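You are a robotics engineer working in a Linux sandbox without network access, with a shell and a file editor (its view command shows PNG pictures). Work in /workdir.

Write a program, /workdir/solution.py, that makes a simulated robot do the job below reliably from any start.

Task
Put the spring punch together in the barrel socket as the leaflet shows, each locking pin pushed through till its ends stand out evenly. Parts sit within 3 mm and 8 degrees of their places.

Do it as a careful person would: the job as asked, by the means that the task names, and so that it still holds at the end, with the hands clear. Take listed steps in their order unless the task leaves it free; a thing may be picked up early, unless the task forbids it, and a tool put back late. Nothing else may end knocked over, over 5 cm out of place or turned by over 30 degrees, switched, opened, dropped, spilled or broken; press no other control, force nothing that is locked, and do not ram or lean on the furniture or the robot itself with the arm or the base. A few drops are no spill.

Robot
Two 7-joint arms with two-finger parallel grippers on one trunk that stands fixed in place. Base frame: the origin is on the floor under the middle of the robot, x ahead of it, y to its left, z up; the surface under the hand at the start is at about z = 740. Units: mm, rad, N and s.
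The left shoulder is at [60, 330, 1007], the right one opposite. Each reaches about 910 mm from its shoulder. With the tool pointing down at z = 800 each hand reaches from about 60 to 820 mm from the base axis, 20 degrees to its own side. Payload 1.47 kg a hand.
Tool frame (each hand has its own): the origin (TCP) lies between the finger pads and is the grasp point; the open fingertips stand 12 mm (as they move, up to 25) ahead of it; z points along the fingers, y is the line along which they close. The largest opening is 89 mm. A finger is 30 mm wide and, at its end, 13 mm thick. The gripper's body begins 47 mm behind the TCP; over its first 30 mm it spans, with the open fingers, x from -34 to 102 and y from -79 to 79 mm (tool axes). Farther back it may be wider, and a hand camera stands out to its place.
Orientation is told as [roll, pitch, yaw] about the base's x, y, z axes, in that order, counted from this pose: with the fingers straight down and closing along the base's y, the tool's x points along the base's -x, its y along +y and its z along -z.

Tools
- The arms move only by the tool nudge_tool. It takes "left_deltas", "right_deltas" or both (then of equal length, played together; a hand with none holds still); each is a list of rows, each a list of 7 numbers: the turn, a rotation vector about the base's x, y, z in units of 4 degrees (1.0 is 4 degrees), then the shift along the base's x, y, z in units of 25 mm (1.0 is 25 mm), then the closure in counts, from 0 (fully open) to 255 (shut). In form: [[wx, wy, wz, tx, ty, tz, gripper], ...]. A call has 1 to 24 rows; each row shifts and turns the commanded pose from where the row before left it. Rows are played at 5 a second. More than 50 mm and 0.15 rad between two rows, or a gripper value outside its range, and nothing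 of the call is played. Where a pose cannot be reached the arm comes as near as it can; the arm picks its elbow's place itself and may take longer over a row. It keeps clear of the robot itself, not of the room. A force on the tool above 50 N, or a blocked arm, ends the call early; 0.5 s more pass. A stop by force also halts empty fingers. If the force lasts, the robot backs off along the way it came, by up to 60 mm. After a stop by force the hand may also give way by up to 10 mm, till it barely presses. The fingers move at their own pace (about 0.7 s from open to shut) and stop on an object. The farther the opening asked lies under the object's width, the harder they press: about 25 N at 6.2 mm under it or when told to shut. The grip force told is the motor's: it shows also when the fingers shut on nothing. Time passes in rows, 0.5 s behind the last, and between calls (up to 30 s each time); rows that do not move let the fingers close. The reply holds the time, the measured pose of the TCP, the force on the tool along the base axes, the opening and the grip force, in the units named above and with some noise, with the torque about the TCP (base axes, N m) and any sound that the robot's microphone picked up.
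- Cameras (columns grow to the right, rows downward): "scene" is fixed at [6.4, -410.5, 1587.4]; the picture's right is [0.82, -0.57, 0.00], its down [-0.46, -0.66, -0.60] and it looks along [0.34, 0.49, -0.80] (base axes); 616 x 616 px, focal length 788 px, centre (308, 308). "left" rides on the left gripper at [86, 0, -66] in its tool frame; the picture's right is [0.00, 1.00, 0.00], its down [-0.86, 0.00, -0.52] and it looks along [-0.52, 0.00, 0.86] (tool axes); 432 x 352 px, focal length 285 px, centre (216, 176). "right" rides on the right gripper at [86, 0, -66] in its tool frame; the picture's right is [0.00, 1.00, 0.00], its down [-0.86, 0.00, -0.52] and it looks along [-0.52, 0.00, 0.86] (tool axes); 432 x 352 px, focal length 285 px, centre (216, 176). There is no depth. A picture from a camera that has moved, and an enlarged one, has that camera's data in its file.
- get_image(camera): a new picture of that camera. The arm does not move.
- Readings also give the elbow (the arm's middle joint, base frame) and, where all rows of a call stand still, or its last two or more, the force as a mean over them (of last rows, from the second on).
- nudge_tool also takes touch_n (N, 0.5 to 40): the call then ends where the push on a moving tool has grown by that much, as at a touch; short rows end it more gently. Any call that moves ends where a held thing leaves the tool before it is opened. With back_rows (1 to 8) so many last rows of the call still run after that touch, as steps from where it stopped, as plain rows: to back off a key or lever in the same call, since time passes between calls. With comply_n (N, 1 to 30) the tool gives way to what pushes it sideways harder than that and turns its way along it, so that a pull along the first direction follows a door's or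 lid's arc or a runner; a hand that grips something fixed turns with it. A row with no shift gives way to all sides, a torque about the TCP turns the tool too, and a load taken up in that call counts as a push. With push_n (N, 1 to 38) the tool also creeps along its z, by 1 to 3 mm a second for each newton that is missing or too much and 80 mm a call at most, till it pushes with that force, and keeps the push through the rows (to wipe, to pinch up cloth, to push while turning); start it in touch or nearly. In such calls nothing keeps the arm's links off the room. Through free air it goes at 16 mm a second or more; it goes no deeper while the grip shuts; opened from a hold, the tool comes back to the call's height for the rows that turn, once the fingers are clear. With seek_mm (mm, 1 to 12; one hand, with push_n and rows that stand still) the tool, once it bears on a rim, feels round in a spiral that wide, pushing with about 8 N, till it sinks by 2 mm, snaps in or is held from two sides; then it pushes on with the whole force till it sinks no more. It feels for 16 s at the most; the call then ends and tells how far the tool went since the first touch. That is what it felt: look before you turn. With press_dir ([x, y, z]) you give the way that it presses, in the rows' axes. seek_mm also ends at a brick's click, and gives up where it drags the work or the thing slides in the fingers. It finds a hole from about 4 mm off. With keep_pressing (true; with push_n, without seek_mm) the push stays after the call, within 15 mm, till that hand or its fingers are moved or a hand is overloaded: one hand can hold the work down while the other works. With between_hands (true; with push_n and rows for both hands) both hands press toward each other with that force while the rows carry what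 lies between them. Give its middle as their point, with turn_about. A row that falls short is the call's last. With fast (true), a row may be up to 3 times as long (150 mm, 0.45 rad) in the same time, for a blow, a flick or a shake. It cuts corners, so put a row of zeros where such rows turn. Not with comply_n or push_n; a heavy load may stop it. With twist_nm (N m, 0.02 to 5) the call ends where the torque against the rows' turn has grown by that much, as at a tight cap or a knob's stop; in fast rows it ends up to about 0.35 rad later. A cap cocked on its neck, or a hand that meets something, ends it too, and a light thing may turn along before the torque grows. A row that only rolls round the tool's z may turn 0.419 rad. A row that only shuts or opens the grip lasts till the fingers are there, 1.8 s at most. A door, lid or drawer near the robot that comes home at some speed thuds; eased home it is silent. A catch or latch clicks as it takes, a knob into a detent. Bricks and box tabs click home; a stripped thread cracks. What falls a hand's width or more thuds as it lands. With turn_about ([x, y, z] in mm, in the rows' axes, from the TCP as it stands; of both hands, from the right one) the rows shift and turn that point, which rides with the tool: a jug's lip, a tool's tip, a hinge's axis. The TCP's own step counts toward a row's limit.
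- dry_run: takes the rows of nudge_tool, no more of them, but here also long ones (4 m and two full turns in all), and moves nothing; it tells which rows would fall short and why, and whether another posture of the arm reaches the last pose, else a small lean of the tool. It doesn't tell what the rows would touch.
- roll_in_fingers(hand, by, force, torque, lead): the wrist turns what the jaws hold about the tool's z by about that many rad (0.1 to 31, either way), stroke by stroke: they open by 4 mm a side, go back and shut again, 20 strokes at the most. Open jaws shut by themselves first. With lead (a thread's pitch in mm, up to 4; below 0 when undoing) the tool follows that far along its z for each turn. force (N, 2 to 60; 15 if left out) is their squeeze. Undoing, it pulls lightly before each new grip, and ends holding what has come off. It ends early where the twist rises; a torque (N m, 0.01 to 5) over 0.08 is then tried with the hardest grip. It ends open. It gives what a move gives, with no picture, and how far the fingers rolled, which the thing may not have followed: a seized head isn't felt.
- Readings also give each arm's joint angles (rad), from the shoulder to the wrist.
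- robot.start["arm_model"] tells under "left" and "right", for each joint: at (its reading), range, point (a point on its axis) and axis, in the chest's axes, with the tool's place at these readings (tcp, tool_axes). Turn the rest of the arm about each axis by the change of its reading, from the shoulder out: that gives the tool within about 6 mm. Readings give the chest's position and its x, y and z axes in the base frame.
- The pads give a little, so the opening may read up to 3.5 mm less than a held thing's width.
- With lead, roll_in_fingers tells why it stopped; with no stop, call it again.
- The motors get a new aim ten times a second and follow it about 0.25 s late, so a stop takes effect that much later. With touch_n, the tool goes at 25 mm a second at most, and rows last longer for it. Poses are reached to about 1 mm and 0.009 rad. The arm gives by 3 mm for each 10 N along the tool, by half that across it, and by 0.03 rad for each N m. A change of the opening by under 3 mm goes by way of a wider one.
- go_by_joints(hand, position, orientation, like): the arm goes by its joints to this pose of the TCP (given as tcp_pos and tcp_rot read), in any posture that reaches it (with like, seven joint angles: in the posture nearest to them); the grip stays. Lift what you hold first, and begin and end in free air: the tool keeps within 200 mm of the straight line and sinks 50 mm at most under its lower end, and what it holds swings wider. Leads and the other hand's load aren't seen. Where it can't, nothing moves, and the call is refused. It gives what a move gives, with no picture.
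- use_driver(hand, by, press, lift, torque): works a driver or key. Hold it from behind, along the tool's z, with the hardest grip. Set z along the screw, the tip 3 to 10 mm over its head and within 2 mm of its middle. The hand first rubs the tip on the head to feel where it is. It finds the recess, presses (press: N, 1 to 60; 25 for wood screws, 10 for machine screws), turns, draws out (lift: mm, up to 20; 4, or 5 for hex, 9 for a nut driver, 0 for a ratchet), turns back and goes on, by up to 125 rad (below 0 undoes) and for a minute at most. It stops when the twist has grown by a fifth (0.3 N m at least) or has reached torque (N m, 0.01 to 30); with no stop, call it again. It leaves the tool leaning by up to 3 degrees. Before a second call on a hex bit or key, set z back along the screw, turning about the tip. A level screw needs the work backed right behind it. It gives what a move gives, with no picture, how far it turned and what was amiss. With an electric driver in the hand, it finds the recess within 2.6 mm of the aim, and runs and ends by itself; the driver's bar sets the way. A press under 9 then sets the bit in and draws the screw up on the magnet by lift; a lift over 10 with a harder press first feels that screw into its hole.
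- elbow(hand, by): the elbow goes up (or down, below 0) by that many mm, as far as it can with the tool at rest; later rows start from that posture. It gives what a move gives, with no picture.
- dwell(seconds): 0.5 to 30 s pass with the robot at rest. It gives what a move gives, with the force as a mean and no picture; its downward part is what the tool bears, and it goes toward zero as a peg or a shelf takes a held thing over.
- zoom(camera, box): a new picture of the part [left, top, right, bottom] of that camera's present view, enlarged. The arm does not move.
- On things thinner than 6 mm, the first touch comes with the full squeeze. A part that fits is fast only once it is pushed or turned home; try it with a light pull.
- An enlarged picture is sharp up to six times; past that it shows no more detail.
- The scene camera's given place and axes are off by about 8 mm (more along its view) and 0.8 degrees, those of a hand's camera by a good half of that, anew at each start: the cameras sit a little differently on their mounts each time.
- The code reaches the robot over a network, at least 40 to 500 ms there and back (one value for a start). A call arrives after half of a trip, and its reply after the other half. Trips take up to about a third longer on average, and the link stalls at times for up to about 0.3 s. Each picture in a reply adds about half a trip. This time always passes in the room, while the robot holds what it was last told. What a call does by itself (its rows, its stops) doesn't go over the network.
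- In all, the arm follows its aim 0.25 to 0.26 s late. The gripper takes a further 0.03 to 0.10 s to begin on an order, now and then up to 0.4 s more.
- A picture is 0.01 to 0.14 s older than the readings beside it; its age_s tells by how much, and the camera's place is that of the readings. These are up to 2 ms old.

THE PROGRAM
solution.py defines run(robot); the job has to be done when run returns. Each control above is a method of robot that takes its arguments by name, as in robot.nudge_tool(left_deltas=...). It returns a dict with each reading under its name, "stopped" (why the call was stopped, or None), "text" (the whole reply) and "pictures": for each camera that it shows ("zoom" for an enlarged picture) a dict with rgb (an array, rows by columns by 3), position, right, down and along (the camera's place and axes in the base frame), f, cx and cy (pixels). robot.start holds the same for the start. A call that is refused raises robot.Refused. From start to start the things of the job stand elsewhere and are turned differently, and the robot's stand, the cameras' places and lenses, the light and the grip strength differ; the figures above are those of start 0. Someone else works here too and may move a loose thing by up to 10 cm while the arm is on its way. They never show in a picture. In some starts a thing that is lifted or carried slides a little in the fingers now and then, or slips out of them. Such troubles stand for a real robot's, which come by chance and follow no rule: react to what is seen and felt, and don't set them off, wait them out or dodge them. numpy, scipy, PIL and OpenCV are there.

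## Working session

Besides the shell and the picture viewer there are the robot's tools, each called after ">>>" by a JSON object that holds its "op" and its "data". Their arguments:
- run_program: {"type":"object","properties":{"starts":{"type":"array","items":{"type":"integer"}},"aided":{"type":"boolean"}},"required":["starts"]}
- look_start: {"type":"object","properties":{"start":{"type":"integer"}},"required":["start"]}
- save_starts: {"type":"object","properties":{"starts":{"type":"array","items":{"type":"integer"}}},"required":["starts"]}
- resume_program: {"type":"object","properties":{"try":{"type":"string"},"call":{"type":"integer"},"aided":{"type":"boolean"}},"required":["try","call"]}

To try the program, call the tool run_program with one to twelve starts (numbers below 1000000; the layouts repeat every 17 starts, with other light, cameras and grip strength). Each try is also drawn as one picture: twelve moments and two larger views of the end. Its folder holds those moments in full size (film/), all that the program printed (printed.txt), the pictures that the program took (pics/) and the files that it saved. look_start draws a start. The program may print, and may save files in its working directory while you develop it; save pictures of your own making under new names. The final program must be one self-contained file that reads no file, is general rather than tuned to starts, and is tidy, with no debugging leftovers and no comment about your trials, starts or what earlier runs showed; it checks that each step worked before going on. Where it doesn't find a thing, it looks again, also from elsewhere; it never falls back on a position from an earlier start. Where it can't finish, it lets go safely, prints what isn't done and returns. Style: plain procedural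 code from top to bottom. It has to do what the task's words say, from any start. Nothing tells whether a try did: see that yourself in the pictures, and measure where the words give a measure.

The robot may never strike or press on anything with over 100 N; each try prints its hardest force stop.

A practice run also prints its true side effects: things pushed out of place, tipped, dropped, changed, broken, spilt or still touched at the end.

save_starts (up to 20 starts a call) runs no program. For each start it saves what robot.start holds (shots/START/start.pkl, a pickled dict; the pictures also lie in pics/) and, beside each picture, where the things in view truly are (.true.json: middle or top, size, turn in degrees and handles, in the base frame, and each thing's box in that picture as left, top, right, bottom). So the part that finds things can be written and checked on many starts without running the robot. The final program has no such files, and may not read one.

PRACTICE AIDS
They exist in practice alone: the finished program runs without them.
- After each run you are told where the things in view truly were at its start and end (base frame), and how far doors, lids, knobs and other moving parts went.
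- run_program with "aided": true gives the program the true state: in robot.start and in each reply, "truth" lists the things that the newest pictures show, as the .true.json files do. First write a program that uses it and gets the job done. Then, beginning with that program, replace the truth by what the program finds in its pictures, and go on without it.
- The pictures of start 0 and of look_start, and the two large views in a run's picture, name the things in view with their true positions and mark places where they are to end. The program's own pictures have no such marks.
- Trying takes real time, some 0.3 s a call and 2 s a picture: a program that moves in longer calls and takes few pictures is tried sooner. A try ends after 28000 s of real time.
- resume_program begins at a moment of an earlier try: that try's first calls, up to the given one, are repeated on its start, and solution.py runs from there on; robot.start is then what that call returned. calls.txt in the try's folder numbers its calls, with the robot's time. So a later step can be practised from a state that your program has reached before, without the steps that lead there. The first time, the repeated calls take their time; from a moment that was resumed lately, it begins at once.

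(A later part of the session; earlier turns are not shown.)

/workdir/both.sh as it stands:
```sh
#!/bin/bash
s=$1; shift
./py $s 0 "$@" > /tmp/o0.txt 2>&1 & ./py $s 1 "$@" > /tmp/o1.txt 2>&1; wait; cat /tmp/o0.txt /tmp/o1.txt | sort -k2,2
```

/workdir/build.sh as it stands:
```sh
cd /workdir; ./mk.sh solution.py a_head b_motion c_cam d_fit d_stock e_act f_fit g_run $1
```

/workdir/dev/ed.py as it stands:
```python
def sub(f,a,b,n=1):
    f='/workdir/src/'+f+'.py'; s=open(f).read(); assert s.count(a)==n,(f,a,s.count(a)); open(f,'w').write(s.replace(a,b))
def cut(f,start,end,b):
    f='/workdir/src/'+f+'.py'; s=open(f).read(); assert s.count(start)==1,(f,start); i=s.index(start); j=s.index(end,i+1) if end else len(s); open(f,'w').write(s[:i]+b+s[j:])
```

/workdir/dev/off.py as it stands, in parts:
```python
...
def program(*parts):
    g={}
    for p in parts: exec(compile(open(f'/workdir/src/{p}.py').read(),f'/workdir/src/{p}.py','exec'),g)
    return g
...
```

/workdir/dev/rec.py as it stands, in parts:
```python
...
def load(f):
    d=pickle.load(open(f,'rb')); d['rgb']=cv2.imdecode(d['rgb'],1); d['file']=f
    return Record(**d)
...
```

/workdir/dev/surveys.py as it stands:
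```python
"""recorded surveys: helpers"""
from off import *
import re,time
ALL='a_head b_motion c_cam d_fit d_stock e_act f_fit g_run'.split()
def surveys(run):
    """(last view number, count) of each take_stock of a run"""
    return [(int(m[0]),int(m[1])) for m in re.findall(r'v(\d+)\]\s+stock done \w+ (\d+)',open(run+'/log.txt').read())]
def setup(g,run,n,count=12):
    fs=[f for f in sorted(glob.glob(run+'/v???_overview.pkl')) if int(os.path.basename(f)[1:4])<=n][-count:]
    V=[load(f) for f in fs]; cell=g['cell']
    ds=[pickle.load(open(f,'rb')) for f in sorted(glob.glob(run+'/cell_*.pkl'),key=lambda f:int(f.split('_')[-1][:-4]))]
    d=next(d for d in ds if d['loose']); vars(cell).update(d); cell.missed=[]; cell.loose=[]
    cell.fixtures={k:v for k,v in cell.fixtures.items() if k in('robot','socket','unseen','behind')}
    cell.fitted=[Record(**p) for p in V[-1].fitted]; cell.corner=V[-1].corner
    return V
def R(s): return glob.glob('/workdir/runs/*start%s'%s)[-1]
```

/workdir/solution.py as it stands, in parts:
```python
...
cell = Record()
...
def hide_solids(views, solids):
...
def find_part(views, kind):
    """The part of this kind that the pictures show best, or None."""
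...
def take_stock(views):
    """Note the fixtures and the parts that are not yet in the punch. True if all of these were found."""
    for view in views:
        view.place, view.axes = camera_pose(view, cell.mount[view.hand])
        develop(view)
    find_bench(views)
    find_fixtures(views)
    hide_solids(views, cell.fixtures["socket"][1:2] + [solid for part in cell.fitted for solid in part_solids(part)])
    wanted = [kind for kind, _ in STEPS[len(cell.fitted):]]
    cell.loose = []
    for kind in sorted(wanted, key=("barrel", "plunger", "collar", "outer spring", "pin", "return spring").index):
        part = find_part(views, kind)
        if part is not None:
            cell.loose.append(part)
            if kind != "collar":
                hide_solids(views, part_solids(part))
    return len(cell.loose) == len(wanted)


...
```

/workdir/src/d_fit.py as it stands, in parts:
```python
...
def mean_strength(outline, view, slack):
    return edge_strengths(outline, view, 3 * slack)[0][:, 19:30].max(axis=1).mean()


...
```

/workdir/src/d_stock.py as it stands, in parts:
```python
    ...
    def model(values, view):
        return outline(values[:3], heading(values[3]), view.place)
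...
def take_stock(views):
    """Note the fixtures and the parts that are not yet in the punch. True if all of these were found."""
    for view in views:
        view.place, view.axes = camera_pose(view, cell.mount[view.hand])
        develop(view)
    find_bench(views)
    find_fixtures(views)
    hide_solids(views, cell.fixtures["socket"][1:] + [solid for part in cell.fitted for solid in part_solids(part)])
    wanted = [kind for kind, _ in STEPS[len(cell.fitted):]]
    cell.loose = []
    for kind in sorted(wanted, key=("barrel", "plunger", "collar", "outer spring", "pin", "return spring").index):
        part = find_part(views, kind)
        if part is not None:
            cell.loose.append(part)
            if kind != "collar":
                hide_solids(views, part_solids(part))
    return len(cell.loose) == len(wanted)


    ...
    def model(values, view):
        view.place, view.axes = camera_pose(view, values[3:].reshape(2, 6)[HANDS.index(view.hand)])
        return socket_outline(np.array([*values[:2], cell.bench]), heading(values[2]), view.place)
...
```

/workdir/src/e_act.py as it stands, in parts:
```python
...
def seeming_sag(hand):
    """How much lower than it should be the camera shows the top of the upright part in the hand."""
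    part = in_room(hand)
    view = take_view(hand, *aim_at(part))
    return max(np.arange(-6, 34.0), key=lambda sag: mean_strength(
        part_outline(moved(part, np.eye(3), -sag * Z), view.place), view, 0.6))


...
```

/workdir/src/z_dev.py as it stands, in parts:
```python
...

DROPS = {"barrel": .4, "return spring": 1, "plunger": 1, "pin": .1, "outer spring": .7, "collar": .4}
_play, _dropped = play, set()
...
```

```bash
cd /workdir; ./py - <<'E'
from ed import *
sub('e_act','''    """How much lower than it should be the camera shows the top of the upright part in the hand."""
''','''    """How much lower than it should be the camera shows the top of the upright part in the hand.

    Higher edges count for more, since the hole and the groove under the top look much like it."""
''')
sub('e_act','''key=lambda sag: mean_strength(''','''key=lambda sag: (1 - sag / 70) * mean_strength(''')
E
time T=1500 ./both.sh dev/bm.py first
```

```text
ok  140:12  bar 1/0.84 plu 0/0.72 col 3/0.64 out 4/0.25 pin 0/0.75 pin 0/0.68 ret 1/0.32  34s
ok  141:12  bar 1/0.70 plu 1/0.75 col 1/0.66 out 1/0.45 pin 1/0.64 pin 2/0.70 ret 0/0.51  24s
ok  144:12  bar 1/0.62 plu 1/0.69 col 1/0.70 out 2/0.33 pin 1/0.67 pin 1/0.63 ret 2/0.43  24s
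ok  145:12  bar 1/0.66 plu 0/0.70 col 2/0.65 out 1/0.35 pin 1/0.74 pin 1/0.67 ret 1/0.59  24s
ok  146:12  bar 1/0.69 plu 1/0.71 col 2/0.74 out 2/0.32 pin 1/0.71 pin 1/0.57 ret 1/0.46  25s
ok  148:12  bar 1/0.66 plu 1/0.71 col 2/0.67 out 2/0.34 pin 1/0.75 pin 1/0.67 ret 1/0.41  34s
ok  149:12  bar 1/0.60 plu 1/0.65 col 1/0.76 out 1/0.36 pin 1/0.66 pin 0/0.63 ret 1/0.53  25s
ok  152:12  bar 1/0.69 plu 1/0.67 col 1/0.66 out 2/0.28 pin 3/0.66 pin 1/0.69 ret 2/0.41  35s
ok  153:12  bar 1/0.69 plu 1/0.71 col 1/0.62 out 2/0.36 pin 3/0.70 pin 2/0.70 ret 1/0.49  25s
ok  154:12  bar 1/0.70 plu 1/0.71 col 1/0.69 out 1/0.44 pin 1/0.71 pin 1/0.61 ret 2/0.53  25s
ok  155:12  bar 1/0.52 plu 1/0.71 col 3/0.63 out 2/0.34 pin 2/0.73 pin 1/0.54 ret 1/0.46  25s
ok  156:12  bar 1/0.60 plu 1/0.76 col 1/0.64 out 1/0.31 pin 0/0.63 pin 2/0.66 ret 0/0.56  25s
ok  158:12  bar 1/0.73 plu 1/0.76 col 3/0.66 out 2/0.42 pin 1/0.70 pin 2/0.72 ret 2/0.61  24s
ok  159:12  bar 1/0.67 plu 0/0.70 col 2/0.63 out 2/0.32 pin 2/0.68 pin 0/0.13 ret 3/0.42  34s
ok  160:12  bar 2/0.69 plu 0/0.70 col 3/0.57 out 1/0.38 pin 0/0.44 pin 1/0.66 ret 1/0.47  24s
ok  163:12  bar 1/0.68 plu 1/0.67 col 1/0.69 out 1/0.29 pin 1/0.72 pin 1/0.59 ret 1/0.44  28s
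ok  164:12  bar 1/0.56 plu 0/0.74 col 2/0.68 out 1/0.35 pin 1/0.74 pin 3/0.67 ret 1/0.55  26s
ok  167:24  bar 1/0.64 plu 1/0.71 col 1/0.74 out 2/0.39 pin 1/0.55 pin 3/0.61 ret 2/0.56  24s
ok  168:12  bar 1/0.71 plu 1/0.69 col 2/0.62 out 2/0.27 pin 1/0.66 pin 1/0.65 ret 2/0.44  31s
ok  170:12  bar 1/0.61 plu 0/0.70 col 1/0.62 out 0/0.30 pin 0/0.76 pin 2/0.72 ret 0/0.48  23s
ok  171:12  bar 1/0.68 plu 0/0.71 col 2/0.67 out 1/0.42 pin 2/0.70 pin 2/0.63 ret 1/0.43  23s
ok  173:12  bar 1/0.64 plu 1/0.75 col 1/0.58 out 1/0.30 pin 1/0.70 pin 2/0.70 ret 2/0.51  24s
ok  174:12  bar 1/0.73 plu 1/0.72 col 1/0.57 out 2/0.25 pin 2/0.68 pin 2/0.58 ret 0/0.35  43s
ok  175:12  bar 1/0.64 plu 1/0.72 col 1/0.63 out 1/0.50 pin 1/0.66 pin 1/0.66 ret 2/0.61  24s
ok  176:12  bar 1/0.70 plu 1/0.65 col 2/0.56 out 2/0.35 pin 2/0.74 pin 1/0.20 ret 2/0.58  30s
ok  177:12  bar 2/0.66 plu 1/0.65 col 3/0.68 out 1/0.39 pin 2/0.67 pin 0/0.63 ret 2/0.46  23s
ok  178:12  bar 2/0.62 plu 1/0.67 col 1/0.64 out 1/0.41 pin 2/0.59 pin 1/0.57 ret 1/0.62  22s
ok  179:12  bar 1/0.66 plu 0/0.72 col 3/0.63 out 2/0.38 pin 1/0.72 pin 0/0.67 ret 1/0.61  22s
ok  180:12  bar 1/0.70 plu 1/0.70 col 1/0.69 out 2/0.36 pin 1/0.70 pin 1/0.61 ret 1/0.55  23s
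ok  182:12  bar 1/0.61 plu 0/0.68 col 1/0.68 out 1/0.37 pin 1/0.70 pin 2/0.67 ret 0/0.58  22s
ok  184:24  bar 1/0.67 plu 1/0.73 col 1/0.65 out 2/0.37 pin 1/0.63 pin 2/0.63 ret 0/0.45  24s
real	7m17.520s
user	13m30.022s
sys	0m11.988s
```

```bash
cd /workdir; grep -h "stock pin" runs/022_start159/log.txt runs/023_start176/log.txt | head -8 | cut -c1-140; ./py - <<'E'
from ed import *
sub('d_stock','cell.fixtures["socket"][1:] +','cell.fixtures["socket"][1:2] +')
sub('d_stock','''        part = find_part(views, kind)
''','''        if kind == "return spring":
            # From above, the socket's bolts look just like it.
            hide_solids(views, cell.fixtures["socket"][2:])
        part = find_part(views, kind)
''')
sub('z_dev','''DROPS = {"barrel": .4, "return spring": 1, "plunger": 1, "pin": .1, "outer spring": .7, "collar": .4}''','''DROPS = {"barrel": .4, "return spring": .8, "plunger": .6, "pin": .25, "outer spring": .7, "collar": .5}''')
E
./both.sh dev/bm.py 159:12 176:12 175:97 182:69; ./build.sh z_dev; python3 -m py_compile solution.py
```

```text
[45 t56 v12]    stock pin at [396.4 -78.4 743. ] err [ 0.4 -0.4  0. ] tilt 90/0 yaw err -1.3 0.75
[45 t56 v12]    stock pin at [305.3  24.8 751. ] err [-0.7 -0.2  0. ] tilt 90/56 yaw err 1.0 0.38
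[93 t143 v27]    stock pin at [397.3 -79.5 743. ] err [ 1.3 -1.5  0. ] tilt 90/0 yaw err -0.7 0.68
[93 t143 v27]    stock pin at [306.1  24.8 751. ] err [ 0.1 -0.2  0. ] tilt 90/56 yaw err 0.7 0.33
[215 t333 v50]    stock pin at [397.2 -79.6 743. ] err [ 1.2 -1.6  0. ] tilt 90/0 yaw err -1.6 0.69
[215 t333 v50]    stock pin at [304.8  24.9 751. ] err [ 0.8 -1.1  0. ] tilt 90/56 yaw err 0.3 0.38
[45 t68 v12]    stock pin at [391.1 -75.6 743. ] err [-4.9  2.4  0. ] tilt 90/0 yaw err -0.9 0.65
[45 t68 v12]    stock pin at [300.   27.6 751. ] err [-6.   2.6  0. ] tilt 90/56 yaw err 0.8 0.33
ok  159:12  bar 1/0.67 plu 0/0.70 col 2/0.63 out 2/0.32 pin 2/0.68 pin 0/0.33 ret 3/0.42  26s
ok  175:97  plu 1/0.70 col 2/0.82 out 1/0.48 pin 2/0.66 pin 1/0.71 ret 1/0.50  22s
ok  176:12  bar 1/0.70 plu 1/0.65 col 2/0.56 out 2/0.35 pin 2/0.74 pin 1/0.37 ret 2/0.58  25s
ok  182:69  plu 1/0.71 col 1/0.71 out 1/0.39 pin 1/0.69 pin 2/0.62 ret 1/0.46  31s
```

>>> {"op": "run_program", "data": {"starts": [187,188,189,190,191,192,193,195,196,199,201,202], "aided": true}}

```text
start 187: the program ran to its end; ended at 1306 s after 595 calls; force stops 0; side effects: none; picture: runs/025_start187/film.png
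truly, at the start (base frame, mm): drilled barrel middle [449.0, 73.0, 782.0], turned -78.0 degrees; return spring middle [374.0, 162.0, 768.0], turned -88.0 degrees; pointed plunger middle [375.0, 104.0, 816.0], turned -88.0 degrees; locking pin middle [241.0, -180.0, 743.0], turned -90.0 degrees; outer spring middle [423.0, -129.0, 759.0], turned 65.0 degrees; brass collar middle [254.0, 58.0, 744.0], turned -128.0 degrees; locking pin middle [238.0, -117.0, 743.0], turned 158.0 degrees; plunger stand middle [374.0, 164.0, 765.0], turned -88.0 degrees; leaflet middle [653.0, -10.0, 873.0], turned -99.0 degrees; pin rest middle [327.0, -160.0, 752.0], turned -90.0 degrees; scrap tray middle [442.0, -550.0, 754.0], turned -90.0 degrees
truly, at the end (base frame, mm): drilled barrel middle [393.0, 60.0, 753.0], turned -76.0 degrees; return spring middle [374.0, 162.0, 768.0], turned -88.0 degrees; pointed plunger middle [375.0, 104.0, 816.0], turned -88.0 degrees; locking pin middle [241.0, -180.0, 743.0], turned -90.0 degrees; outer spring middle [423.0, -129.0, 759.0], turned 65.0 degrees; brass collar middle [254.0, 58.0, 744.0], turned -128.0 degrees; locking pin middle [238.0, -117.0, 743.0], turned 158.0 degrees; scrap tray middle [442.0, -550.0, 754.0], turned -90.0 degrees; leaflet middle [641.0, -750.0, 873.0], turned -90.0 degrees
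Setback: dropped on purpose: barrel
Setback: no way to take the barrel
Setback: no way to take the barrel
Setback: no way to take the barrel
Setback: no way to take the barrel
Setback: no way to take the barrel
Setback: the barrel is not where it seemed to be
Setback: the barrel is not where it seemed to be
Not done: fit the barrel (step 1); fit the return spring (step 2); fit the plunger (step 3); fit the pin (step 4); fit the outer spring (step 5); fit the collar (step 6); fit the pin (step 7); check the lower pin

start 188: the program ran to its end; ended at 1081 s after 631 calls; force stops 0; side effects: none; picture: runs/025_start188/film.png
truly, at the start (base frame, mm): drilled barrel middle [412.0, 240.0, 782.0], turned -179.0 degrees; return spring middle [283.0, 102.0, 768.0], turned -69.0 degrees; pointed plunger middle [304.0, 48.0, 816.0], turned -69.0 degrees; locking pin middle [385.0, -199.0, 743.0], turned 111.0 degrees; outer spring middle [346.0, -37.0, 759.0], turned 70.0 degrees; brass collar middle [320.0, -193.0, 744.0], turned 68.0 degrees; locking pin middle [249.0, -62.0, 743.0], turned -32.0 degrees; leaflet middle [615.0, -118.0, 873.0], turned -98.0 degrees; pin rest middle [327.0, -260.0, 752.0], turned -90.0 degrees; plunger stand middle [282.0, 104.0, 765.0], turned -69.0 degrees
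truly, at the end (base frame, mm): drilled barrel middle [343.0, 79.0, 782.0], turned 130.0 degrees; return spring middle [280.0, 102.0, 768.0], turned -69.0 degrees; pointed plunger middle [301.0, 48.0, 816.0], turned -69.0 degrees; locking pin middle [385.0, -199.0, 743.0], turned 111.0 degrees; outer spring middle [346.0, -37.0, 759.0], turned 70.0 degrees; brass collar middle [320.0, -193.0, 744.0], turned 68.0 degrees; locking pin middle [427.0, 11.0, 743.0], turned -45.0 degrees; scrap tray middle [442.0, -650.0, 754.0], turned -90.0 degrees
Setback: dropped on purpose: barrel
Setback: the fingers came down on something at the barrel
Setback: the barrel's cross hole is not to be seen
Setback: the barrel is not where it seemed to be
Setback: the barrel's cross hole is not to be seen
Setback: stopped in row 6 (left hand): the arm was blocked; the commanded pose is now the measured one
Setback: the fingers came down on something at the barrel
Setback: the barrel's cross hole is not to be seen
Not done: fit the barrel (step 1); fit the return spring (step 2); fit the plunger (step 3); fit the pin (step 4); fit the outer spring (step 5); fit the collar (step 6); fit the pin (step 7); check the lower pin

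start 189: the program ran to its end; ended at 2087 s after 1058 calls; force stops 0; side effects: none; picture: runs/025_start189/film.png
truly, at the start (base frame, mm): drilled barrel middle [216.0, -134.0, 753.0], turned -91.0 degrees; return spring middle [386.0, 91.0, 768.0], turned -127.0 degrees; pointed plunger middle [351.0, 45.0, 816.0], turned -127.0 degrees; locking pin middle [477.0, -115.0, 743.0], turned 112.0 degrees; outer spring middle [426.0, -90.0, 759.0], turned -4.0 degrees; brass collar middle [481.0, -128.0, 747.0], turned 143.0 degrees; locking pin middle [262.0, 38.0, 743.0], turned -5.0 degrees; pin rest middle [327.0, -260.0, 752.0], turned -90.0 degrees; leaflet middle [633.0, -68.0, 873.0], turned -84.0 degrees; plunger stand middle [387.0, 92.0, 765.0], turned -127.0 degrees
truly, at the end (base frame, mm): drilled barrel middle [317.0, -110.0, 792.0], turned -89.0 degrees; pointed plunger middle [421.0, -65.0, 749.0], turned 139.0 degrees; locking pin middle [477.0, -115.0, 743.0], turned 112.0 degrees; outer spring middle [427.0, -91.0, 759.0], turned -4.0 degrees; brass collar middle [481.0, -128.0, 747.0], turned 143.0 degrees; locking pin middle [262.0, 38.0, 743.0], turned -5.0 degrees; scrap tray middle [442.0, -650.0, 754.0], turned -90.0 degrees
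Setback: dropped on purpose: return spring
Setback: dropped on purpose: plunger
Setback: the fingers came down on something at the outer spring
Setback: the fingers came down on something at the outer spring
Setback: the fingers came down on something at the outer spring
Setback: the fingers came down on something at the outer spring
Setback: the fingers came down on something at the outer spring
Setback: the fingers came down on something at the outer spring
Setback: the outer spring is no longer where it was
Not done: fit the plunger (step 3); fit the pin (step 4); fit the outer spring (step 5); fit the collar (step 6); fit the pin (step 7); check the lower pin

start 190: the program ran to its end; ended at 2582 s after 1354 calls; force stops 0; side effects: none; picture: runs/025_start190/film.png
truly, at the start (base frame, mm): drilled barrel middle [482.0, 63.0, 782.0], turned -71.0 degrees; return spring middle [394.0, 41.0, 768.0], turned -82.0 degrees; pointed plunger middle [402.0, -16.0, 816.0], turned -82.0 degrees; locking pin middle [277.0, -370.0, 743.0], turned 80.0 degrees; outer spring middle [375.0, -154.0, 759.0], turned -125.0 degrees; brass collar middle [243.0, 43.0, 744.0], turned 90.0 degrees; locking pin middle [248.0, -55.0, 743.0], turned -101.0 degrees; leaflet middle [608.0, -210.0, 873.0], turned -82.0 degrees; pin rest middle [327.0, -260.0, 752.0], turned -90.0 degrees; plunger stand middle [394.0, 43.0, 765.0], turned -82.0 degrees
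truly, at the end (base frame, mm): drilled barrel middle [317.0, -110.0, 792.0], turned -90.0 degrees; pointed plunger middle [317.0, -110.0, 828.0], turned -90.0 degrees; locking pin middle [317.0, -110.0, 885.0], turned 91.0 degrees; outer spring middle [317.0, -110.0, 854.0], turned -168.0 degrees; brass collar middle [317.0, -110.0, 877.0], turned 89.0 degrees; locking pin middle [317.0, -110.0, 822.0], turned -91.0 degrees; scrap tray middle [442.0, -650.0, 754.0], turned -90.0 degrees
Setback: the plunger slipped out of the fingers
Setback: dropped on purpose: plunger
Setback: the outer spring is not where it seemed to be
Setback: the outer spring is not to be seen
Setback: the outer spring is not to be seen
Setback: stopped in row 5 (left hand): the arm was blocked; the commanded pose is now the measured one
Setback: the outer spring is not where it seemed to be
Setback: dropped on purpose: outer spring
The punch is assembled.

start 191: the program ran to its end; ended at 1482 s after 940 calls; force stops 0; side effects: none; picture: runs/025_start191/film.png
truly, at the start (base frame, mm): drilled barrel middle [247.0, -54.0, 782.0], turned -76.0 degrees; return spring middle [280.0, 147.0, 768.0], turned -80.0 degrees; pointed plunger middle [290.0, 90.0, 816.0], turned -80.0 degrees; locking pin middle [280.0, -280.0, 743.0], turned -154.0 degrees; outer spring middle [461.0, 262.0, 759.0], turned 112.0 degrees; brass collar middle [229.0, -135.0, 744.0], turned 99.0 degrees; locking pin middle [224.0, -162.0, 743.0], turned 151.0 degrees; leaflet middle [506.0, -61.0, 873.0], turned -89.0 degrees; pin rest middle [327.0, -160.0, 752.0], turned -90.0 degrees; plunger stand middle [280.0, 149.0, 765.0], turned -80.0 degrees
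truly, at the end (base frame, mm): drilled barrel middle [317.0, -10.0, 792.0], turned 89.0 degrees; pointed plunger middle [396.0, 145.0, 749.0], turned 2.0 degrees; outer spring middle [461.0, 262.0, 759.0], turned 112.0 degrees; scrap tray middle [442.0, -550.0, 754.0], turned -90.0 degrees; leaflet middle [641.0, -750.0, 873.0], turned -90.0 degrees
Setback: the barrel's cross hole is not to be seen
Setback: dropped on purpose: barrel
Setback: dropped on purpose: return spring
Setback: dropped on purpose: plunger
Setback: no way to take the plunger
Setback: no way to take the plunger
Setback: no way to take the plunger
Setback: no way to take the plunger
Setback: stopped in row 5 (left hand): the arm was blocked; the commanded pose is now the measured one
Setback: no way to take the plunger
Setback: no way to take the plunger
Not done: fit the plunger (step 3); fit the pin (step 4); fit the outer spring (step 5); fit the collar (step 6); fit the pin (step 7); check the lower pin

start 192: the program ran to its end; ended at 1124 s after 774 calls; force stops 0; side effects: none; picture: runs/025_start192/film.png
truly, at the start (base frame, mm): drilled barrel middle [271.0, 49.0, 782.0], turned 78.0 degrees; return spring middle [429.0, 77.0, 768.0], turned -110.0 degrees; pointed plunger middle [409.0, 22.0, 816.0], turned -110.0 degrees; locking pin middle [260.0, -370.0, 743.0], turned 33.0 degrees; outer spring middle [315.0, 20.0, 759.0], turned -83.0 degrees; brass collar middle [295.0, -28.0, 744.0], turned -14.0 degrees; locking pin middle [250.0, -91.0, 743.0], turned -34.0 degrees; plunger stand middle [430.0, 79.0, 765.0], turned -110.0 degrees; pin rest middle [327.0, -260.0, 752.0], turned -90.0 degrees; leaflet middle [654.0, -77.0, 873.0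], turned -103.0 degrees
truly, at the end (base frame, mm): drilled barrel middle [317.0, -110.0, 792.0], turned 91.0 degrees; return spring middle [317.0, -111.0, 778.0], turned -59.0 degrees; pointed plunger middle [317.0, -110.0, 828.0], turned -89.0 degrees; locking pin middle [317.0, -110.0, 885.0], turned 90.0 degrees; outer spring middle [317.0, -110.0, 854.0], turned -82.0 degrees; brass collar middle [317.0, -110.0, 877.0], turned -28.0 degrees; locking pin middle [317.0, -109.0, 822.0], turned -90.0 degrees; scrap tray middle [442.0, -650.0, 754.0], turned -90.0 degrees
Setback: dropped on purpose: return spring
The punch is assembled.

start 193: the program ran to its end; ended at 1429 s after 924 calls; force stops 0; side effects: none; picture: runs/025_start193/film.png
truly, at the start (base frame, mm): drilled barrel middle [288.0, 93.0, 782.0], turned 26.0 degrees; return spring middle [354.0, 214.0, 768.0], turned -99.0 degrees; pointed plunger middle [346.0, 157.0, 816.0], turned -99.0 degrees; locking pin middle [306.0, 25.0, 751.0], turned -19.0 degrees; outer spring middle [429.0, 160.0, 759.0], turned -172.0 degrees; brass collar middle [226.0, -63.0, 744.0], turned -71.0 degrees; locking pin middle [396.0, -78.0, 743.0], turned 44.0 degrees; leaflet middle [558.0, -109.0, 873.0], turned -86.0 degrees; plunger stand middle [354.0, 216.0, 765.0], turned -99.0 degrees; pin rest middle [327.0, -160.0, 752.0], turned -90.0 degrees
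truly, at the end (base frame, mm): drilled barrel middle [317.0, -10.0, 792.0], turned -91.0 degrees; pointed plunger middle [317.0, -10.0, 828.0], turned -93.0 degrees; locking pin middle [317.0, -12.0, 885.0], turned 90.0 degrees; outer spring middle [317.0, -10.0, 854.0], turned 178.0 degrees; brass collar middle [317.0, -10.0, 877.0], turned -76.0 degrees; locking pin middle [317.0, -11.0, 822.0], turned 88.0 degrees; scrap tray middle [442.0, -550.0, 754.0], turned -90.0 degrees; leaflet middle [641.0, -750.0, 873.0], turned -90.0 degrees
Setback: dropped on purpose: return spring
Setback: the pin is no longer where it was
Setback: dropped on purpose: outer spring
The punch is assembled.

start 195: the program ran to its end; ended at 1452 s after 1014 calls; force stops 0; side effects: none; picture: runs/025_start195/film.png
truly, at the start (base frame, mm): drilled barrel middle [501.0, 97.0, 782.0], turned -69.0 degrees; return spring middle [362.0, 110.0, 768.0], turned -91.0 degrees; pointed plunger middle [361.0, 52.0, 816.0], turned -91.0 degrees; locking pin middle [279.0, 74.0, 743.0], turned -112.0 degrees; outer spring middle [374.0, -181.0, 759.0], turned 3.0 degrees; brass collar middle [320.0, -189.0, 744.0], turned -18.0 degrees; locking pin middle [233.0, -101.0, 743.0], turned -30.0 degrees; leaflet middle [611.0, -239.0, 873.0], turned -82.0 degrees; plunger stand middle [362.0, 112.0, 765.0], turned -91.0 degrees; pin rest middle [327.0, -260.0, 752.0], turned -90.0 degrees
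truly, at the end (base frame, mm): drilled barrel middle [317.0, -110.0, 792.0], turned -90.0 degrees; pointed plunger middle [317.0, -110.0, 828.0], turned -89.0 degrees; locking pin middle [317.0, -108.0, 822.0], turned -90.0 degrees; outer spring middle [317.0, -110.0, 854.0], turned 6.0 degrees; brass collar middle [317.0, -110.0, 877.0], turned -18.0 degrees; locking pin middle [317.0, -110.0, 885.0], turned -90.0 degrees; scrap tray middle [442.0, -650.0, 754.0], turned -90.0 degrees
Setback: dropped on purpose: return spring
Setback: dropped on purpose: plunger
Setback: dropped on purpose: outer spring
Setback: the pin is no longer where it was
Setback: the pin slipped out of the fingers
The punch is assembled.

start 196: the program ran to its end; ended at 1329 s after 800 calls; force stops 0; side effects: none; picture: runs/025_start196/film.png
truly, at the start (base frame, mm): drilled barrel middle [267.0, 147.0, 782.0], turned 180.0 degrees; return spring middle [342.0, 40.0, 768.0], turned -91.0 degrees; pointed plunger middle [341.0, -18.0, 816.0], turned -91.0 degrees; locking pin middle [411.0, -304.0, 743.0], turned 141.0 degrees; outer spring middle [450.0, 36.0, 759.0], turned 124.0 degrees; brass collar middle [255.0, -8.0, 744.0], turned 26.0 degrees; locking pin middle [222.0, -155.0, 743.0], turned 140.0 degrees; plunger stand middle [342.0, 42.0, 765.0], turned -91.0 degrees; pin rest middle [327.0, -260.0, 752.0], turned -90.0 degrees; leaflet middle [615.0, -23.0, 873.0], turned -91.0 degrees
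truly, at the end (base frame, mm): drilled barrel middle [317.0, -110.0, 792.0], turned 89.0 degrees; return spring middle [337.0, -3.0, 814.0], turned -98.0 degrees; pointed plunger middle [342.0, -18.0, 816.0], turned -91.0 degrees; locking pin middle [411.0, -304.0, 743.0], turned 141.0 degrees; outer spring middle [450.0, 36.0, 759.0], turned 124.0 degrees; brass collar middle [255.0, -8.0, 744.0], turned 26.0 degrees; locking pin middle [222.0, -155.0, 743.0], turned 140.0 degrees; scrap tray middle [442.0, -650.0, 754.0], turned -90.0 degrees
Setback: dropped on purpose: barrel
Setback: dropped on purpose: return spring
Setback: the return spring is not where it seemed to be
Setback: the fingers missed the return spring
Setback: the fingers missed the return spring
Setback: the fingers missed the return spring
Setback: the fingers missed the return spring
Setback: the fingers missed the return spring
Setback: the return spring is not where it seemed to be
Not done: fit the return spring (step 2); fit the plunger (step 3); fit the pin (step 4); fit the outer spring (step 5); fit the collar (step 6); fit the pin (step 7); check the lower pin

start 199: the program ran to its end; ended at 1141 s after 812 calls; force stops 0; side effects: none; picture: runs/025_start199/film.png
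truly, at the start (base frame, mm): drilled barrel middle [447.0, -49.0, 782.0], turned 171.0 degrees; return spring middle [390.0, 124.0, 768.0], turned -119.0 degrees; pointed plunger middle [361.0, 73.0, 816.0], turned -119.0 degrees; locking pin middle [425.0, -245.0, 743.0], turned -1.0 degrees; outer spring middle [244.0, 130.0, 759.0], turned 151.0 degrees; brass collar middle [427.0, -161.0, 744.0], turned -44.0 degrees; locking pin middle [260.0, -74.0, 743.0], turned -115.0 degrees; leaflet middle [589.0, 86.0, 873.0], turned -87.0 degrees; plunger stand middle [391.0, 126.0, 765.0], turned -119.0 degrees; pin rest middle [327.0, -160.0, 752.0], turned -90.0 degrees
truly, at the end (base frame, mm): drilled barrel middle [317.0, -10.0, 792.0], turned 91.0 degrees; pointed plunger middle [317.0, -10.0, 828.0], turned -88.0 degrees; locking pin middle [317.0, -10.0, 822.0], turned 92.0 degrees; outer spring middle [317.0, -10.0, 854.0], turned 166.0 degrees; brass collar middle [317.0, -10.0, 877.0], turned -45.0 degrees; locking pin middle [317.0, -10.0, 885.0], turned -88.0 degrees; scrap tray middle [442.0, -550.0, 754.0], turned -90.0 degrees; leaflet middle [641.0, -750.0, 873.0], turned -90.0 degrees
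Setback: dropped on purpose: barrel
Setback: the outer spring slipped out of the fingers
The punch is assembled.

start 201: the program ran to its end; ended at 2684 s after 1541 calls; force stops 0; side effects: sp outer on the floor; picture: runs/025_start201/film.png
truly, at the start (base frame, mm): drilled barrel middle [498.0, 96.0, 782.0], turned 28.0 degrees; return spring middle [672.0, 177.0, 768.0], turned -108.0 degrees; pointed plunger middle [654.0, 122.0, 816.0], turned -108.0 degrees; locking pin middle [549.0, 165.0, 743.0], turned -139.0 degrees; outer spring middle [495.0, 44.0, 759.0], turned -85.0 degrees; brass collar middle [620.0, 4.0, 744.0], turned 35.0 degrees; locking pin middle [683.0, -79.0, 743.0], turned -5.0 degrees; pin rest middle [577.0, -110.0, 752.0], turned -90.0 degrees; plunger stand middle [673.0, 179.0, 765.0], turned -108.0 degrees
truly, at the end (base frame, mm): drilled barrel middle [567.0, 40.0, 792.0], turned 88.0 degrees; pointed plunger middle [567.0, 40.0, 828.0], turned 93.0 degrees; locking pin middle [567.0, 39.0, 822.0], turned -89.0 degrees; outer spring middle [237.0, 743.0, 12.0], turned 30.0 degrees; brass collar middle [789.0, 13.0, 744.0], turned -68.0 degrees; locking pin middle [688.0, -122.0, 743.0], turned -6.0 degrees
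Setback: dropped on purpose: plunger
Setback: no way to take the plunger
Setback: neither camera gets a view
Setback: no way to take the plunger
Setback: no way to take the plunger
Setback: neither camera gets a view
Setback: dropped on purpose: pin
Setback: dropped on purpose: outer spring
Setback: the outer spring is not to be seen
Setback: the outer spring is not to be seen
Setback: the outer spring is not to be seen
Setback: the outer spring is not where it seemed to be
Setback: the outer spring is not to be seen
Setback: the outer spring is not to be seen
Setback: stopped in row 4 (left hand): the arm was blocked (forearm on something outside); the commanded pose is now the measured one
Not done: fit the outer spring (step 5); fit the collar (step 6); fit the pin (step 7); check the lower pin

start 202: the program ran to its end; ended at 1090 s after 741 calls; force stops 0; side effects: none; picture: runs/025_start202/film.png
truly, at the start (base frame, mm): drilled barrel middle [237.0, 61.0, 782.0], turned 130.0 degrees; return spring middle [376.0, 92.0, 768.0], turned -99.0 degrees; pointed plunger middle [367.0, 35.0, 816.0], turned -99.0 degrees; locking pin middle [240.0, -82.0, 743.0], turned 138.0 degrees; outer spring middle [471.0, -113.0, 759.0], turned 146.0 degrees; brass collar middle [462.0, -1.0, 744.0], turned -136.0 degrees; locking pin middle [423.0, -129.0, 743.0], turned 130.0 degrees; plunger stand middle [376.0, 94.0, 765.0], turned -99.0 degrees; pin rest middle [327.0, -260.0, 752.0], turned -90.0 degrees; leaflet middle [644.0, -190.0, 873.0], turned -83.0 degrees
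truly, at the end (base frame, mm): drilled barrel middle [317.0, -110.0, 792.0], turned 90.0 degrees; pointed plunger middle [317.0, -110.0, 828.0], turned -89.0 degrees; locking pin middle [317.0, -111.0, 822.0], turned 91.0 degrees; outer spring middle [317.0, -110.0, 854.0], turned 146.0 degrees; brass collar middle [317.0, -110.0, 877.0], turned -128.0 degrees; locking pin middle [317.0, -111.0, 885.0], turned 91.0 degrees; scrap tray middle [442.0, -650.0, 754.0], turned -90.0 degrees
Setback: dropped on purpose: return spring
Setback: dropped on purpose: collar
The punch is assembled.
```

```bash
cd /workdir; grep -h -A1 "STOP" runs/025_*/log.txt | cut -c1-230; grep -n "blocked" runs/025_*/calls.txt | cut -c1-300 | head; ls runs/025_start191 | head -30; tail -5 runs/025_start191/calls.txt | cut -c1-300
```

```text
[477 t817 v117]    STOP stopped in row 6 (left hand): the arm was blocked; the commanded pose is now the measured one
[477 t820 v117] SETBACK stopped in row 6 (left hand): the arm was blocked; the commanded pose is now the measured one | play < play < travel < look < overview < survey < do_step
--
[262 t477 v50]    STOP stopped in row 7 (right hand): the held thing left the tool; the commanded pose is now the measured one
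[262 t481 v50] SETBACK the plunger slipped out of the fingers | play < play < slide < pick_up < take < fit_upright < do_step
--
[884 t1687 v192]    STOP stopped in row 5 (left hand): the arm was blocked; the commanded pose is now the measured one
[884 t1690 v192] SETBACK stopped in row 5 (left hand): the arm was blocked; the commanded pose is now the measured one | play < play < travel < look < overview < survey < do_step
--
[803 t1250 v182]    STOP stopped in row 5 (left hand): the arm was blocked; the commanded pose is now the measured one
[803 t1251 v182] SETBACK stopped in row 5 (left hand): the arm was blocked; the commanded pose is now the measured one | play < play < travel < look < overview < survey < do_step
--
[880 t1254 v161]    STOP stopped in row 7 (left hand): the held thing left the tool; the commanded pose is now the measured one
[880 t1256 v161] SETBACK the pin slipped out of the fingers | play < play < travel < go_before < fit_pin < do_step
--
[1538 t2674 v365]    STOP stopped in row 4 (left hand): the arm was blocked (forearm on something outside); the commanded pose is now th
[1538 t2677 v365] SETBACK stopped in row 4 (left hand): the arm was blocked (forearm on something outside); the commanded pose is now the measured one | play < play < travel < look < overview < survey < do_step
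calls.txt
cell_000.pkl
cell_005.pkl
cell_096.pkl
cell_106.pkl
cell_109.pkl
cell_200.pkl
cell_203.pkl
cell_329.pkl
cell_359.pkl
cell_362.pkl
cell_474.pkl
cell_513.pkl
cell_516.pkl
cell_580.pkl
cell_583.pkl
cell_644.pkl
cell_647.pkl
cell_715.pkl
cell_718.pkl
cell_775.pkl
cell_778.pkl
cell_803.pkl
cell_806.pkl
cell_870.pkl
cell_873.pkl
cell_937.pkl
film
film.png
log.txt
936 1475.3 s dwell
937 1475.4 s zoom
938 1478.1 s dwell
939 1479.9 s nudge_tool
940 1481.8 s go_by_joints
```

```bash
cd /workdir; cat > /tmp/a.py <<'E'
from surveys import *
g=program(*ALL); cell=g['cell']; np.set_printoptions(precision=2,suppress=True,linewidth=200)
for run,n,call in (('188',117,477),('190',192,884),('191',182,803),('201',365,1538)):
    r='/workdir/runs/025_start'+run; d=pickle.load(open(r+'/cell_%03d.pkl'%call,'rb')); vars(cell).update(d)
    print(run,'overviews',cell.overviews,'socket',cell.socket,'attempt',cell.attempt)
    for k in range(n-4,n+1):
        f=glob.glob(r+'/v%03d_*.pkl'%k)[0]; v=load(f); y,t=g['yaw_and_tilt'](v.tool); q=g['posture_for'](v.hand,v.tcp,v.tool)
        print('  ',f[-17:],v.hand,v.tcp,'yaw %.2f'%y,v.target, 'elbow',None if q is None else g['arm_chain'](v.hand,q)[0][3], 'wrist',v.tcp-250*v.tool[:,2])
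    p,A=cell.aim['left']; print('   stop at',p,'yaw',g['yaw_and_tilt'](A),'wrist',p-250*A[:,2])
E
./py /tmp/a.py; ls runs/025_start191/film; sed -n 795,806p runs/025_start191/calls.txt
```

```text
188 overviews 6 socket [ 317.08 -110.26  740.  ] attempt 5
   113_isinplace.pkl right [318.47 -96.15 895.44] yaw -1.67 [ 317.08 -110.26  823.  ] elbow [  55.92 -332.71 1303.57] wrist [ 323.08  -46.97 1140.51]
   114_isinplace.pkl right [ 328.09 -118.82  895.58] yaw 2.52 [ 317.08 -110.26  823.  ] elbow [  34.87 -349.01 1301.94] wrist [ 367.96 -147.04 1140.76]
   v115_overview.pkl left [ 466.87  239.84 1058.74] yaw 1.57 [466.61 200.96 740.  ] elbow [  43.5   333.58 1303.06] wrist [ 467.61  369.21 1272.66]
   v116_overview.pkl left [ 439.07   87.24 1059.32] yaw 2.39 [466.61  60.96 740.  ] elbow [ -13.09  377.24 1290.53] wrist [ 344.54  176.26 1272.95]
   v117_overview.pkl left [ 439.03  -52.38 1059.77] yaw 2.40 [466.61 -79.04 740.  ] elbow [  61.08  328.48 1303.53] wrist [ 343.3    35.17 1273.48]
   stop at [ 255.45  -56.96 1058.76] yaw (np.float64(2.3990630720139787), array([-0.38, -0.4 ,  0.  ])) wrist [ 160.26   32.72 1271.83]
190 overviews 10 socket [ 316.98 -110.24  740.  ] attempt 3
   v188_overview.pkl right [ 308.28 -256.66 1058.86] yaw -0.80 [ 279.86 -228.22  740.  ] elbow [ -23.71 -332.14 1292.4 ] wrist [ 398.44 -349.68 1272.67]
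   v189_overview.pkl right [ 279.41 -407.86 1058.91] yaw -1.57 [ 279.86 -368.22  740.  ] elbow [ -33.63 -254.79 1279.12] wrist [ 279.78 -538.   1272.36]
   v190_overview.pkl left [ 404.63  272.58 1059.77] yaw 1.57 [404.63 233.11 740.  ] elbow [ -16.24  325.38 1294.4 ] wrist [ 403.45  400.89 1274.33]
   v191_overview.pkl left [ 404.91  132.81 1060.75] yaw 1.57 [404.63  93.11 740.  ] elbow [ -10.18  356.86 1294.72] wrist [ 403.49  261.52 1275.07]
   v192_overview.pkl left [ 403.73   -8.66 1059.51] yaw 1.57 [404.63 -46.89 740.  ] elbow [  48.48  343.1  1303.85] wrist [ 403.18  119.77 1273.99]
   stop at [ 231.94   -7.14 1056.93] yaw (np.float64(1.5737301749710226), array([-0.54, -0.  ,  0.  ])) wrist [ 231.17  121.16 1271.5 ]
191 overviews 9 socket [316.95 -10.22 740.  ] attempt 5
   178_isinplace.pkl right [ 327.74   97.08 1062.68] yaw -1.67 [316.98 -10.16 886.  ] elbow [ 121.91 -222.41 1277.49] wrist [ 330.9   146.62 1307.7 ]
   179_isinplace.pkl right [ 262.27   29.28 1017.52] yaw -0.62 [316.98 -10.16 886.  ] elbow [  56.73 -333.82 1304.56] wrist [ 221.46   57.58 1262.53]
   v180_overview.pkl left [ 440.72  360.09 1060.68] yaw 2.40 [469.82 331.79 740.  ] elbow [ -51.17  304.07 1281.83] wrist [ 346.75  447.1  1275.39]
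   v181_overview.pkl left [ 439.32  218.96 1056.48] yaw 2.40 [469.82 191.79 740.  ] elbow [ -67.99  358.66 1274.13] wrist [ 345.31  305.87 1271.21]
   v182_overview.pkl left [ 439.94   77.52 1059.51] yaw 2.40 [469.82  51.79 740.  ] elbow [  -6.51  374.64 1293.6 ] wrist [ 345.41  164.43 1274.01]
   stop at [ 264.48   83.69 1062.67] yaw (np.float64(2.4009009896313183), array([-0.3 , -0.32,  0.  ])) wrist [ 186.24  156.26 1288.75]
201 overviews 21 socket [566.98  39.54 740.  ] attempt 0
   v361_overview.pkl left [ 635.76  370.06 1060.8 ] yaw 2.40 [664.57 342.65 740.  ] elbow [ 135.12  345.52 1294.62] wrist [ 540.63  457.33 1274.89]
   v362_overview.pkl left [ 634.97  230.48 1061.46] yaw 2.40 [664.57 202.65 740.  ] elbow [ 124.13  324.9  1297.64] wrist [ 539.95  317.75 1275.6 ]
   v363_overview.pkl left [ 635.29   91.3  1060.12] yaw 2.41 [664.57  62.65 740.  ] elbow [ 145.97  299.25 1290.33] wrist [ 540.48  178.58 1274.35]
   v364_overview.pkl left [ 445.28   91.14 1060.65] yaw 2.40 [474.57  62.65 740.  ] elbow [ -10.3   374.06 1292.88] wrist [ 350.26  178.27 1274.85]
   v365_overview.pkl left [ 472.63  243.7  1059.73] yaw 1.57 [474.57 202.65 740.  ] elbow [  49.63  333.45 1304.47] wrist [ 473.28  373.23 1273.56]
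   stop at [ 477.24  332.98 1069.92] yaw (np.float64(1.572677989466062), array([-0.54,  0.  ,  0.  ])) wrist [ 477.81  460.99 1284.66]
00_0s.png
01_34s.png
02_90s.png
03_137s.png
04_232s.png
05_342s.png
06_454s.png
07_650s.png
08_889s.png
09_1157s.png
10_1285s.png
11_1482s.png
795 1241.4 s nudge_tool
796 1242.5 s dwell
797 1242.6 s get_image
798 1244.0 s nudge_tool
799 1245.1 s dwell
800 1245.2 s get_image
801 1247.8 s nudge_tool
802 1249.7 s go_by_joints
803 1251.4 s nudge_tool
804 1253.0 s dwell
805 1254.5 s nudge_tool
806 1257.7 s go_by_joints
```

```bash
cd /workdir; cat > /tmp/a.py <<'E'
from surveys import *
g=program(*ALL); cell=g['cell']; np.set_printoptions(precision=2,suppress=True,linewidth=200)
for run,n,call in (('188',117,477),('190',192,884),('191',182,803),('201',365,1538)):
    r='/workdir/runs/025_start'+run; d=pickle.load(open(r+'/cell_%03d.pkl'%call,'rb')); vars(cell).update(d)
    p,A=cell.aim['left']; q=g['posture_for']('left',p,A); print(run,q,None if q is None else g['arm_chain']('left',q)[0][3:6])
print(cell.model['left']['range'].T)
E
./py /tmp/a.py; ls shots/14 shots/14/pics 2>/dev/null | head -20; ./py - <<'E'
from PIL import Image
a=[Image.open('/workdir/runs/025_start201/film/'+f) for f in sorted(__import__('os').listdir('/workdir/runs/025_start201/film'))[-2:]]+[Image.open('/workdir/runs/025_start191/film/10_1285s.png')]
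print([i.size for i in a]); W=Image.new('RGB',(sum(i.width for i in a),a[0].height)); x=0
for i in a: W.paste(i,(x,0)); x+=i.width
W.save('/workdir/pics/a.png')
E
```

```text
188 [ 1.14 -0.52  0.04  2.45 -0.3   0.72  0.61] [[  16.39  419.52 1286.39]
 [ 151.99   99.54 1236.26]
 [ 151.99   99.54 1236.26]]
190 [ 1.   -0.7  -0.04  2.56  0.36  0.85 -0.78] [[ -18.26  456.24 1264.66]
 [ 177.87  165.87 1240.85]
 [ 177.87  165.87 1240.85]]
191 [ 0.92 -0.93  0.    2.64 -0.08  1.    0.21] [[ -63.59  490.82 1224.8 ]
 [ 148.32  212.36 1254.02]
 [ 148.32  212.36 1254.02]]
201 [-0.23 -0.14 -0.06  1.95  0.5   1.5  -1.94] [[  70.48  335.88 1304.43]
 [ 406.97  435.8  1296.07]
 [ 406.97  435.8  1296.07]]
[[-3.05 -2.02 -3.05 -0.05 -3.05 -1.66 -3.05]
 [ 3.05  2.06  3.05  3.16  3.05  3.11  3.05]]
shots/14:
pics
start.pkl

shots/14/pics:
000_left.json
000_left.png
000_left.true.json
000_right.json
000_right.png
000_right.true.json
000_scene.json
000_scene.png
000_scene.true.json
[(640, 400), (640, 400), (640, 400)]
```

View /workdir/pics/a.png

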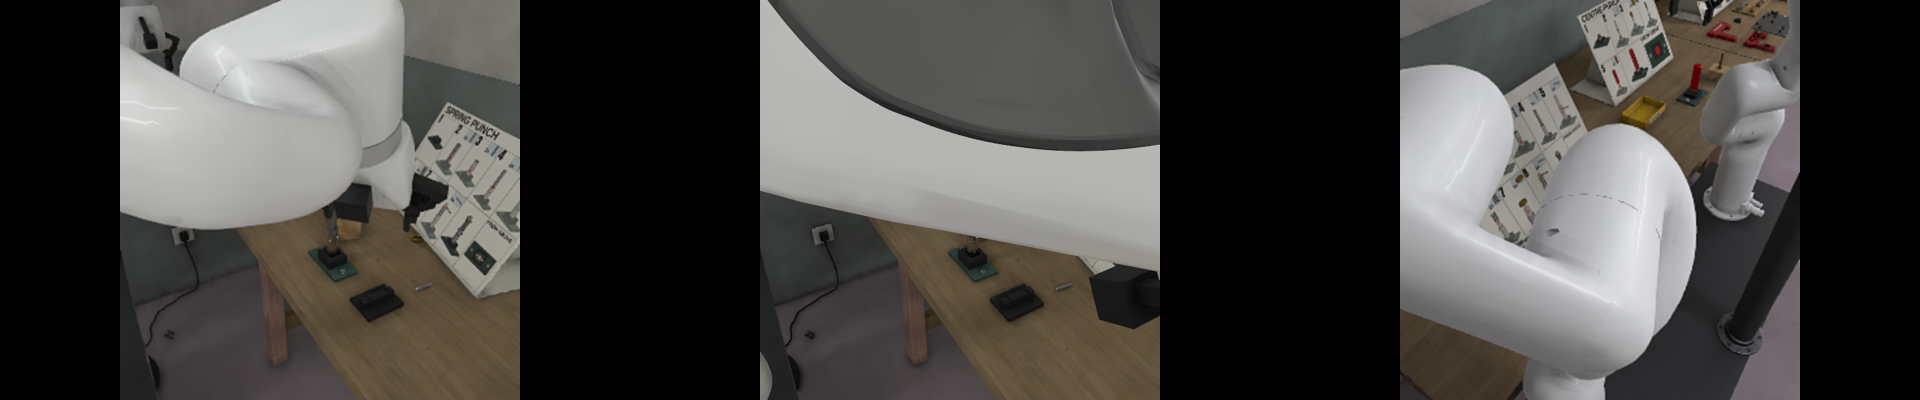

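```bash
cd /workdir; cat shots/14/pics/000_scene.json | head -c 600; echo; ./py - <<'E'
from PIL import Image
import json
a=[Image.open('/workdir/shots/14/pics/000_scene.png').convert('RGB').resize((924,924)),Image.open('/workdir/runs/025_start201/film.png').convert('RGB')]
a[1]=a[1].resize((int(a[1].width*924/a[1].height),924))
W=Image.new('RGB',(sum(i.width for i in a),924)); x=0
for i in a: W.paste(i,(x,0)); x+=i.width
W.save('/workdir/pics/a.png')
for t in json.load(open('/workdir/shots/14/pics/000_scene.true.json')): print(t)
E
```

```text
{"position": [457.2, 685.5, 1339.7], "right": [-0.9922, -0.1247, 0.0], "down": [-0.0707, 0.5627, -0.8236], "along": [0.1027, -0.8172, -0.5671], "f": 563.4, "cx": 308.0, "cy": 308.0, "age_s": 0.046}
time_s
things
```

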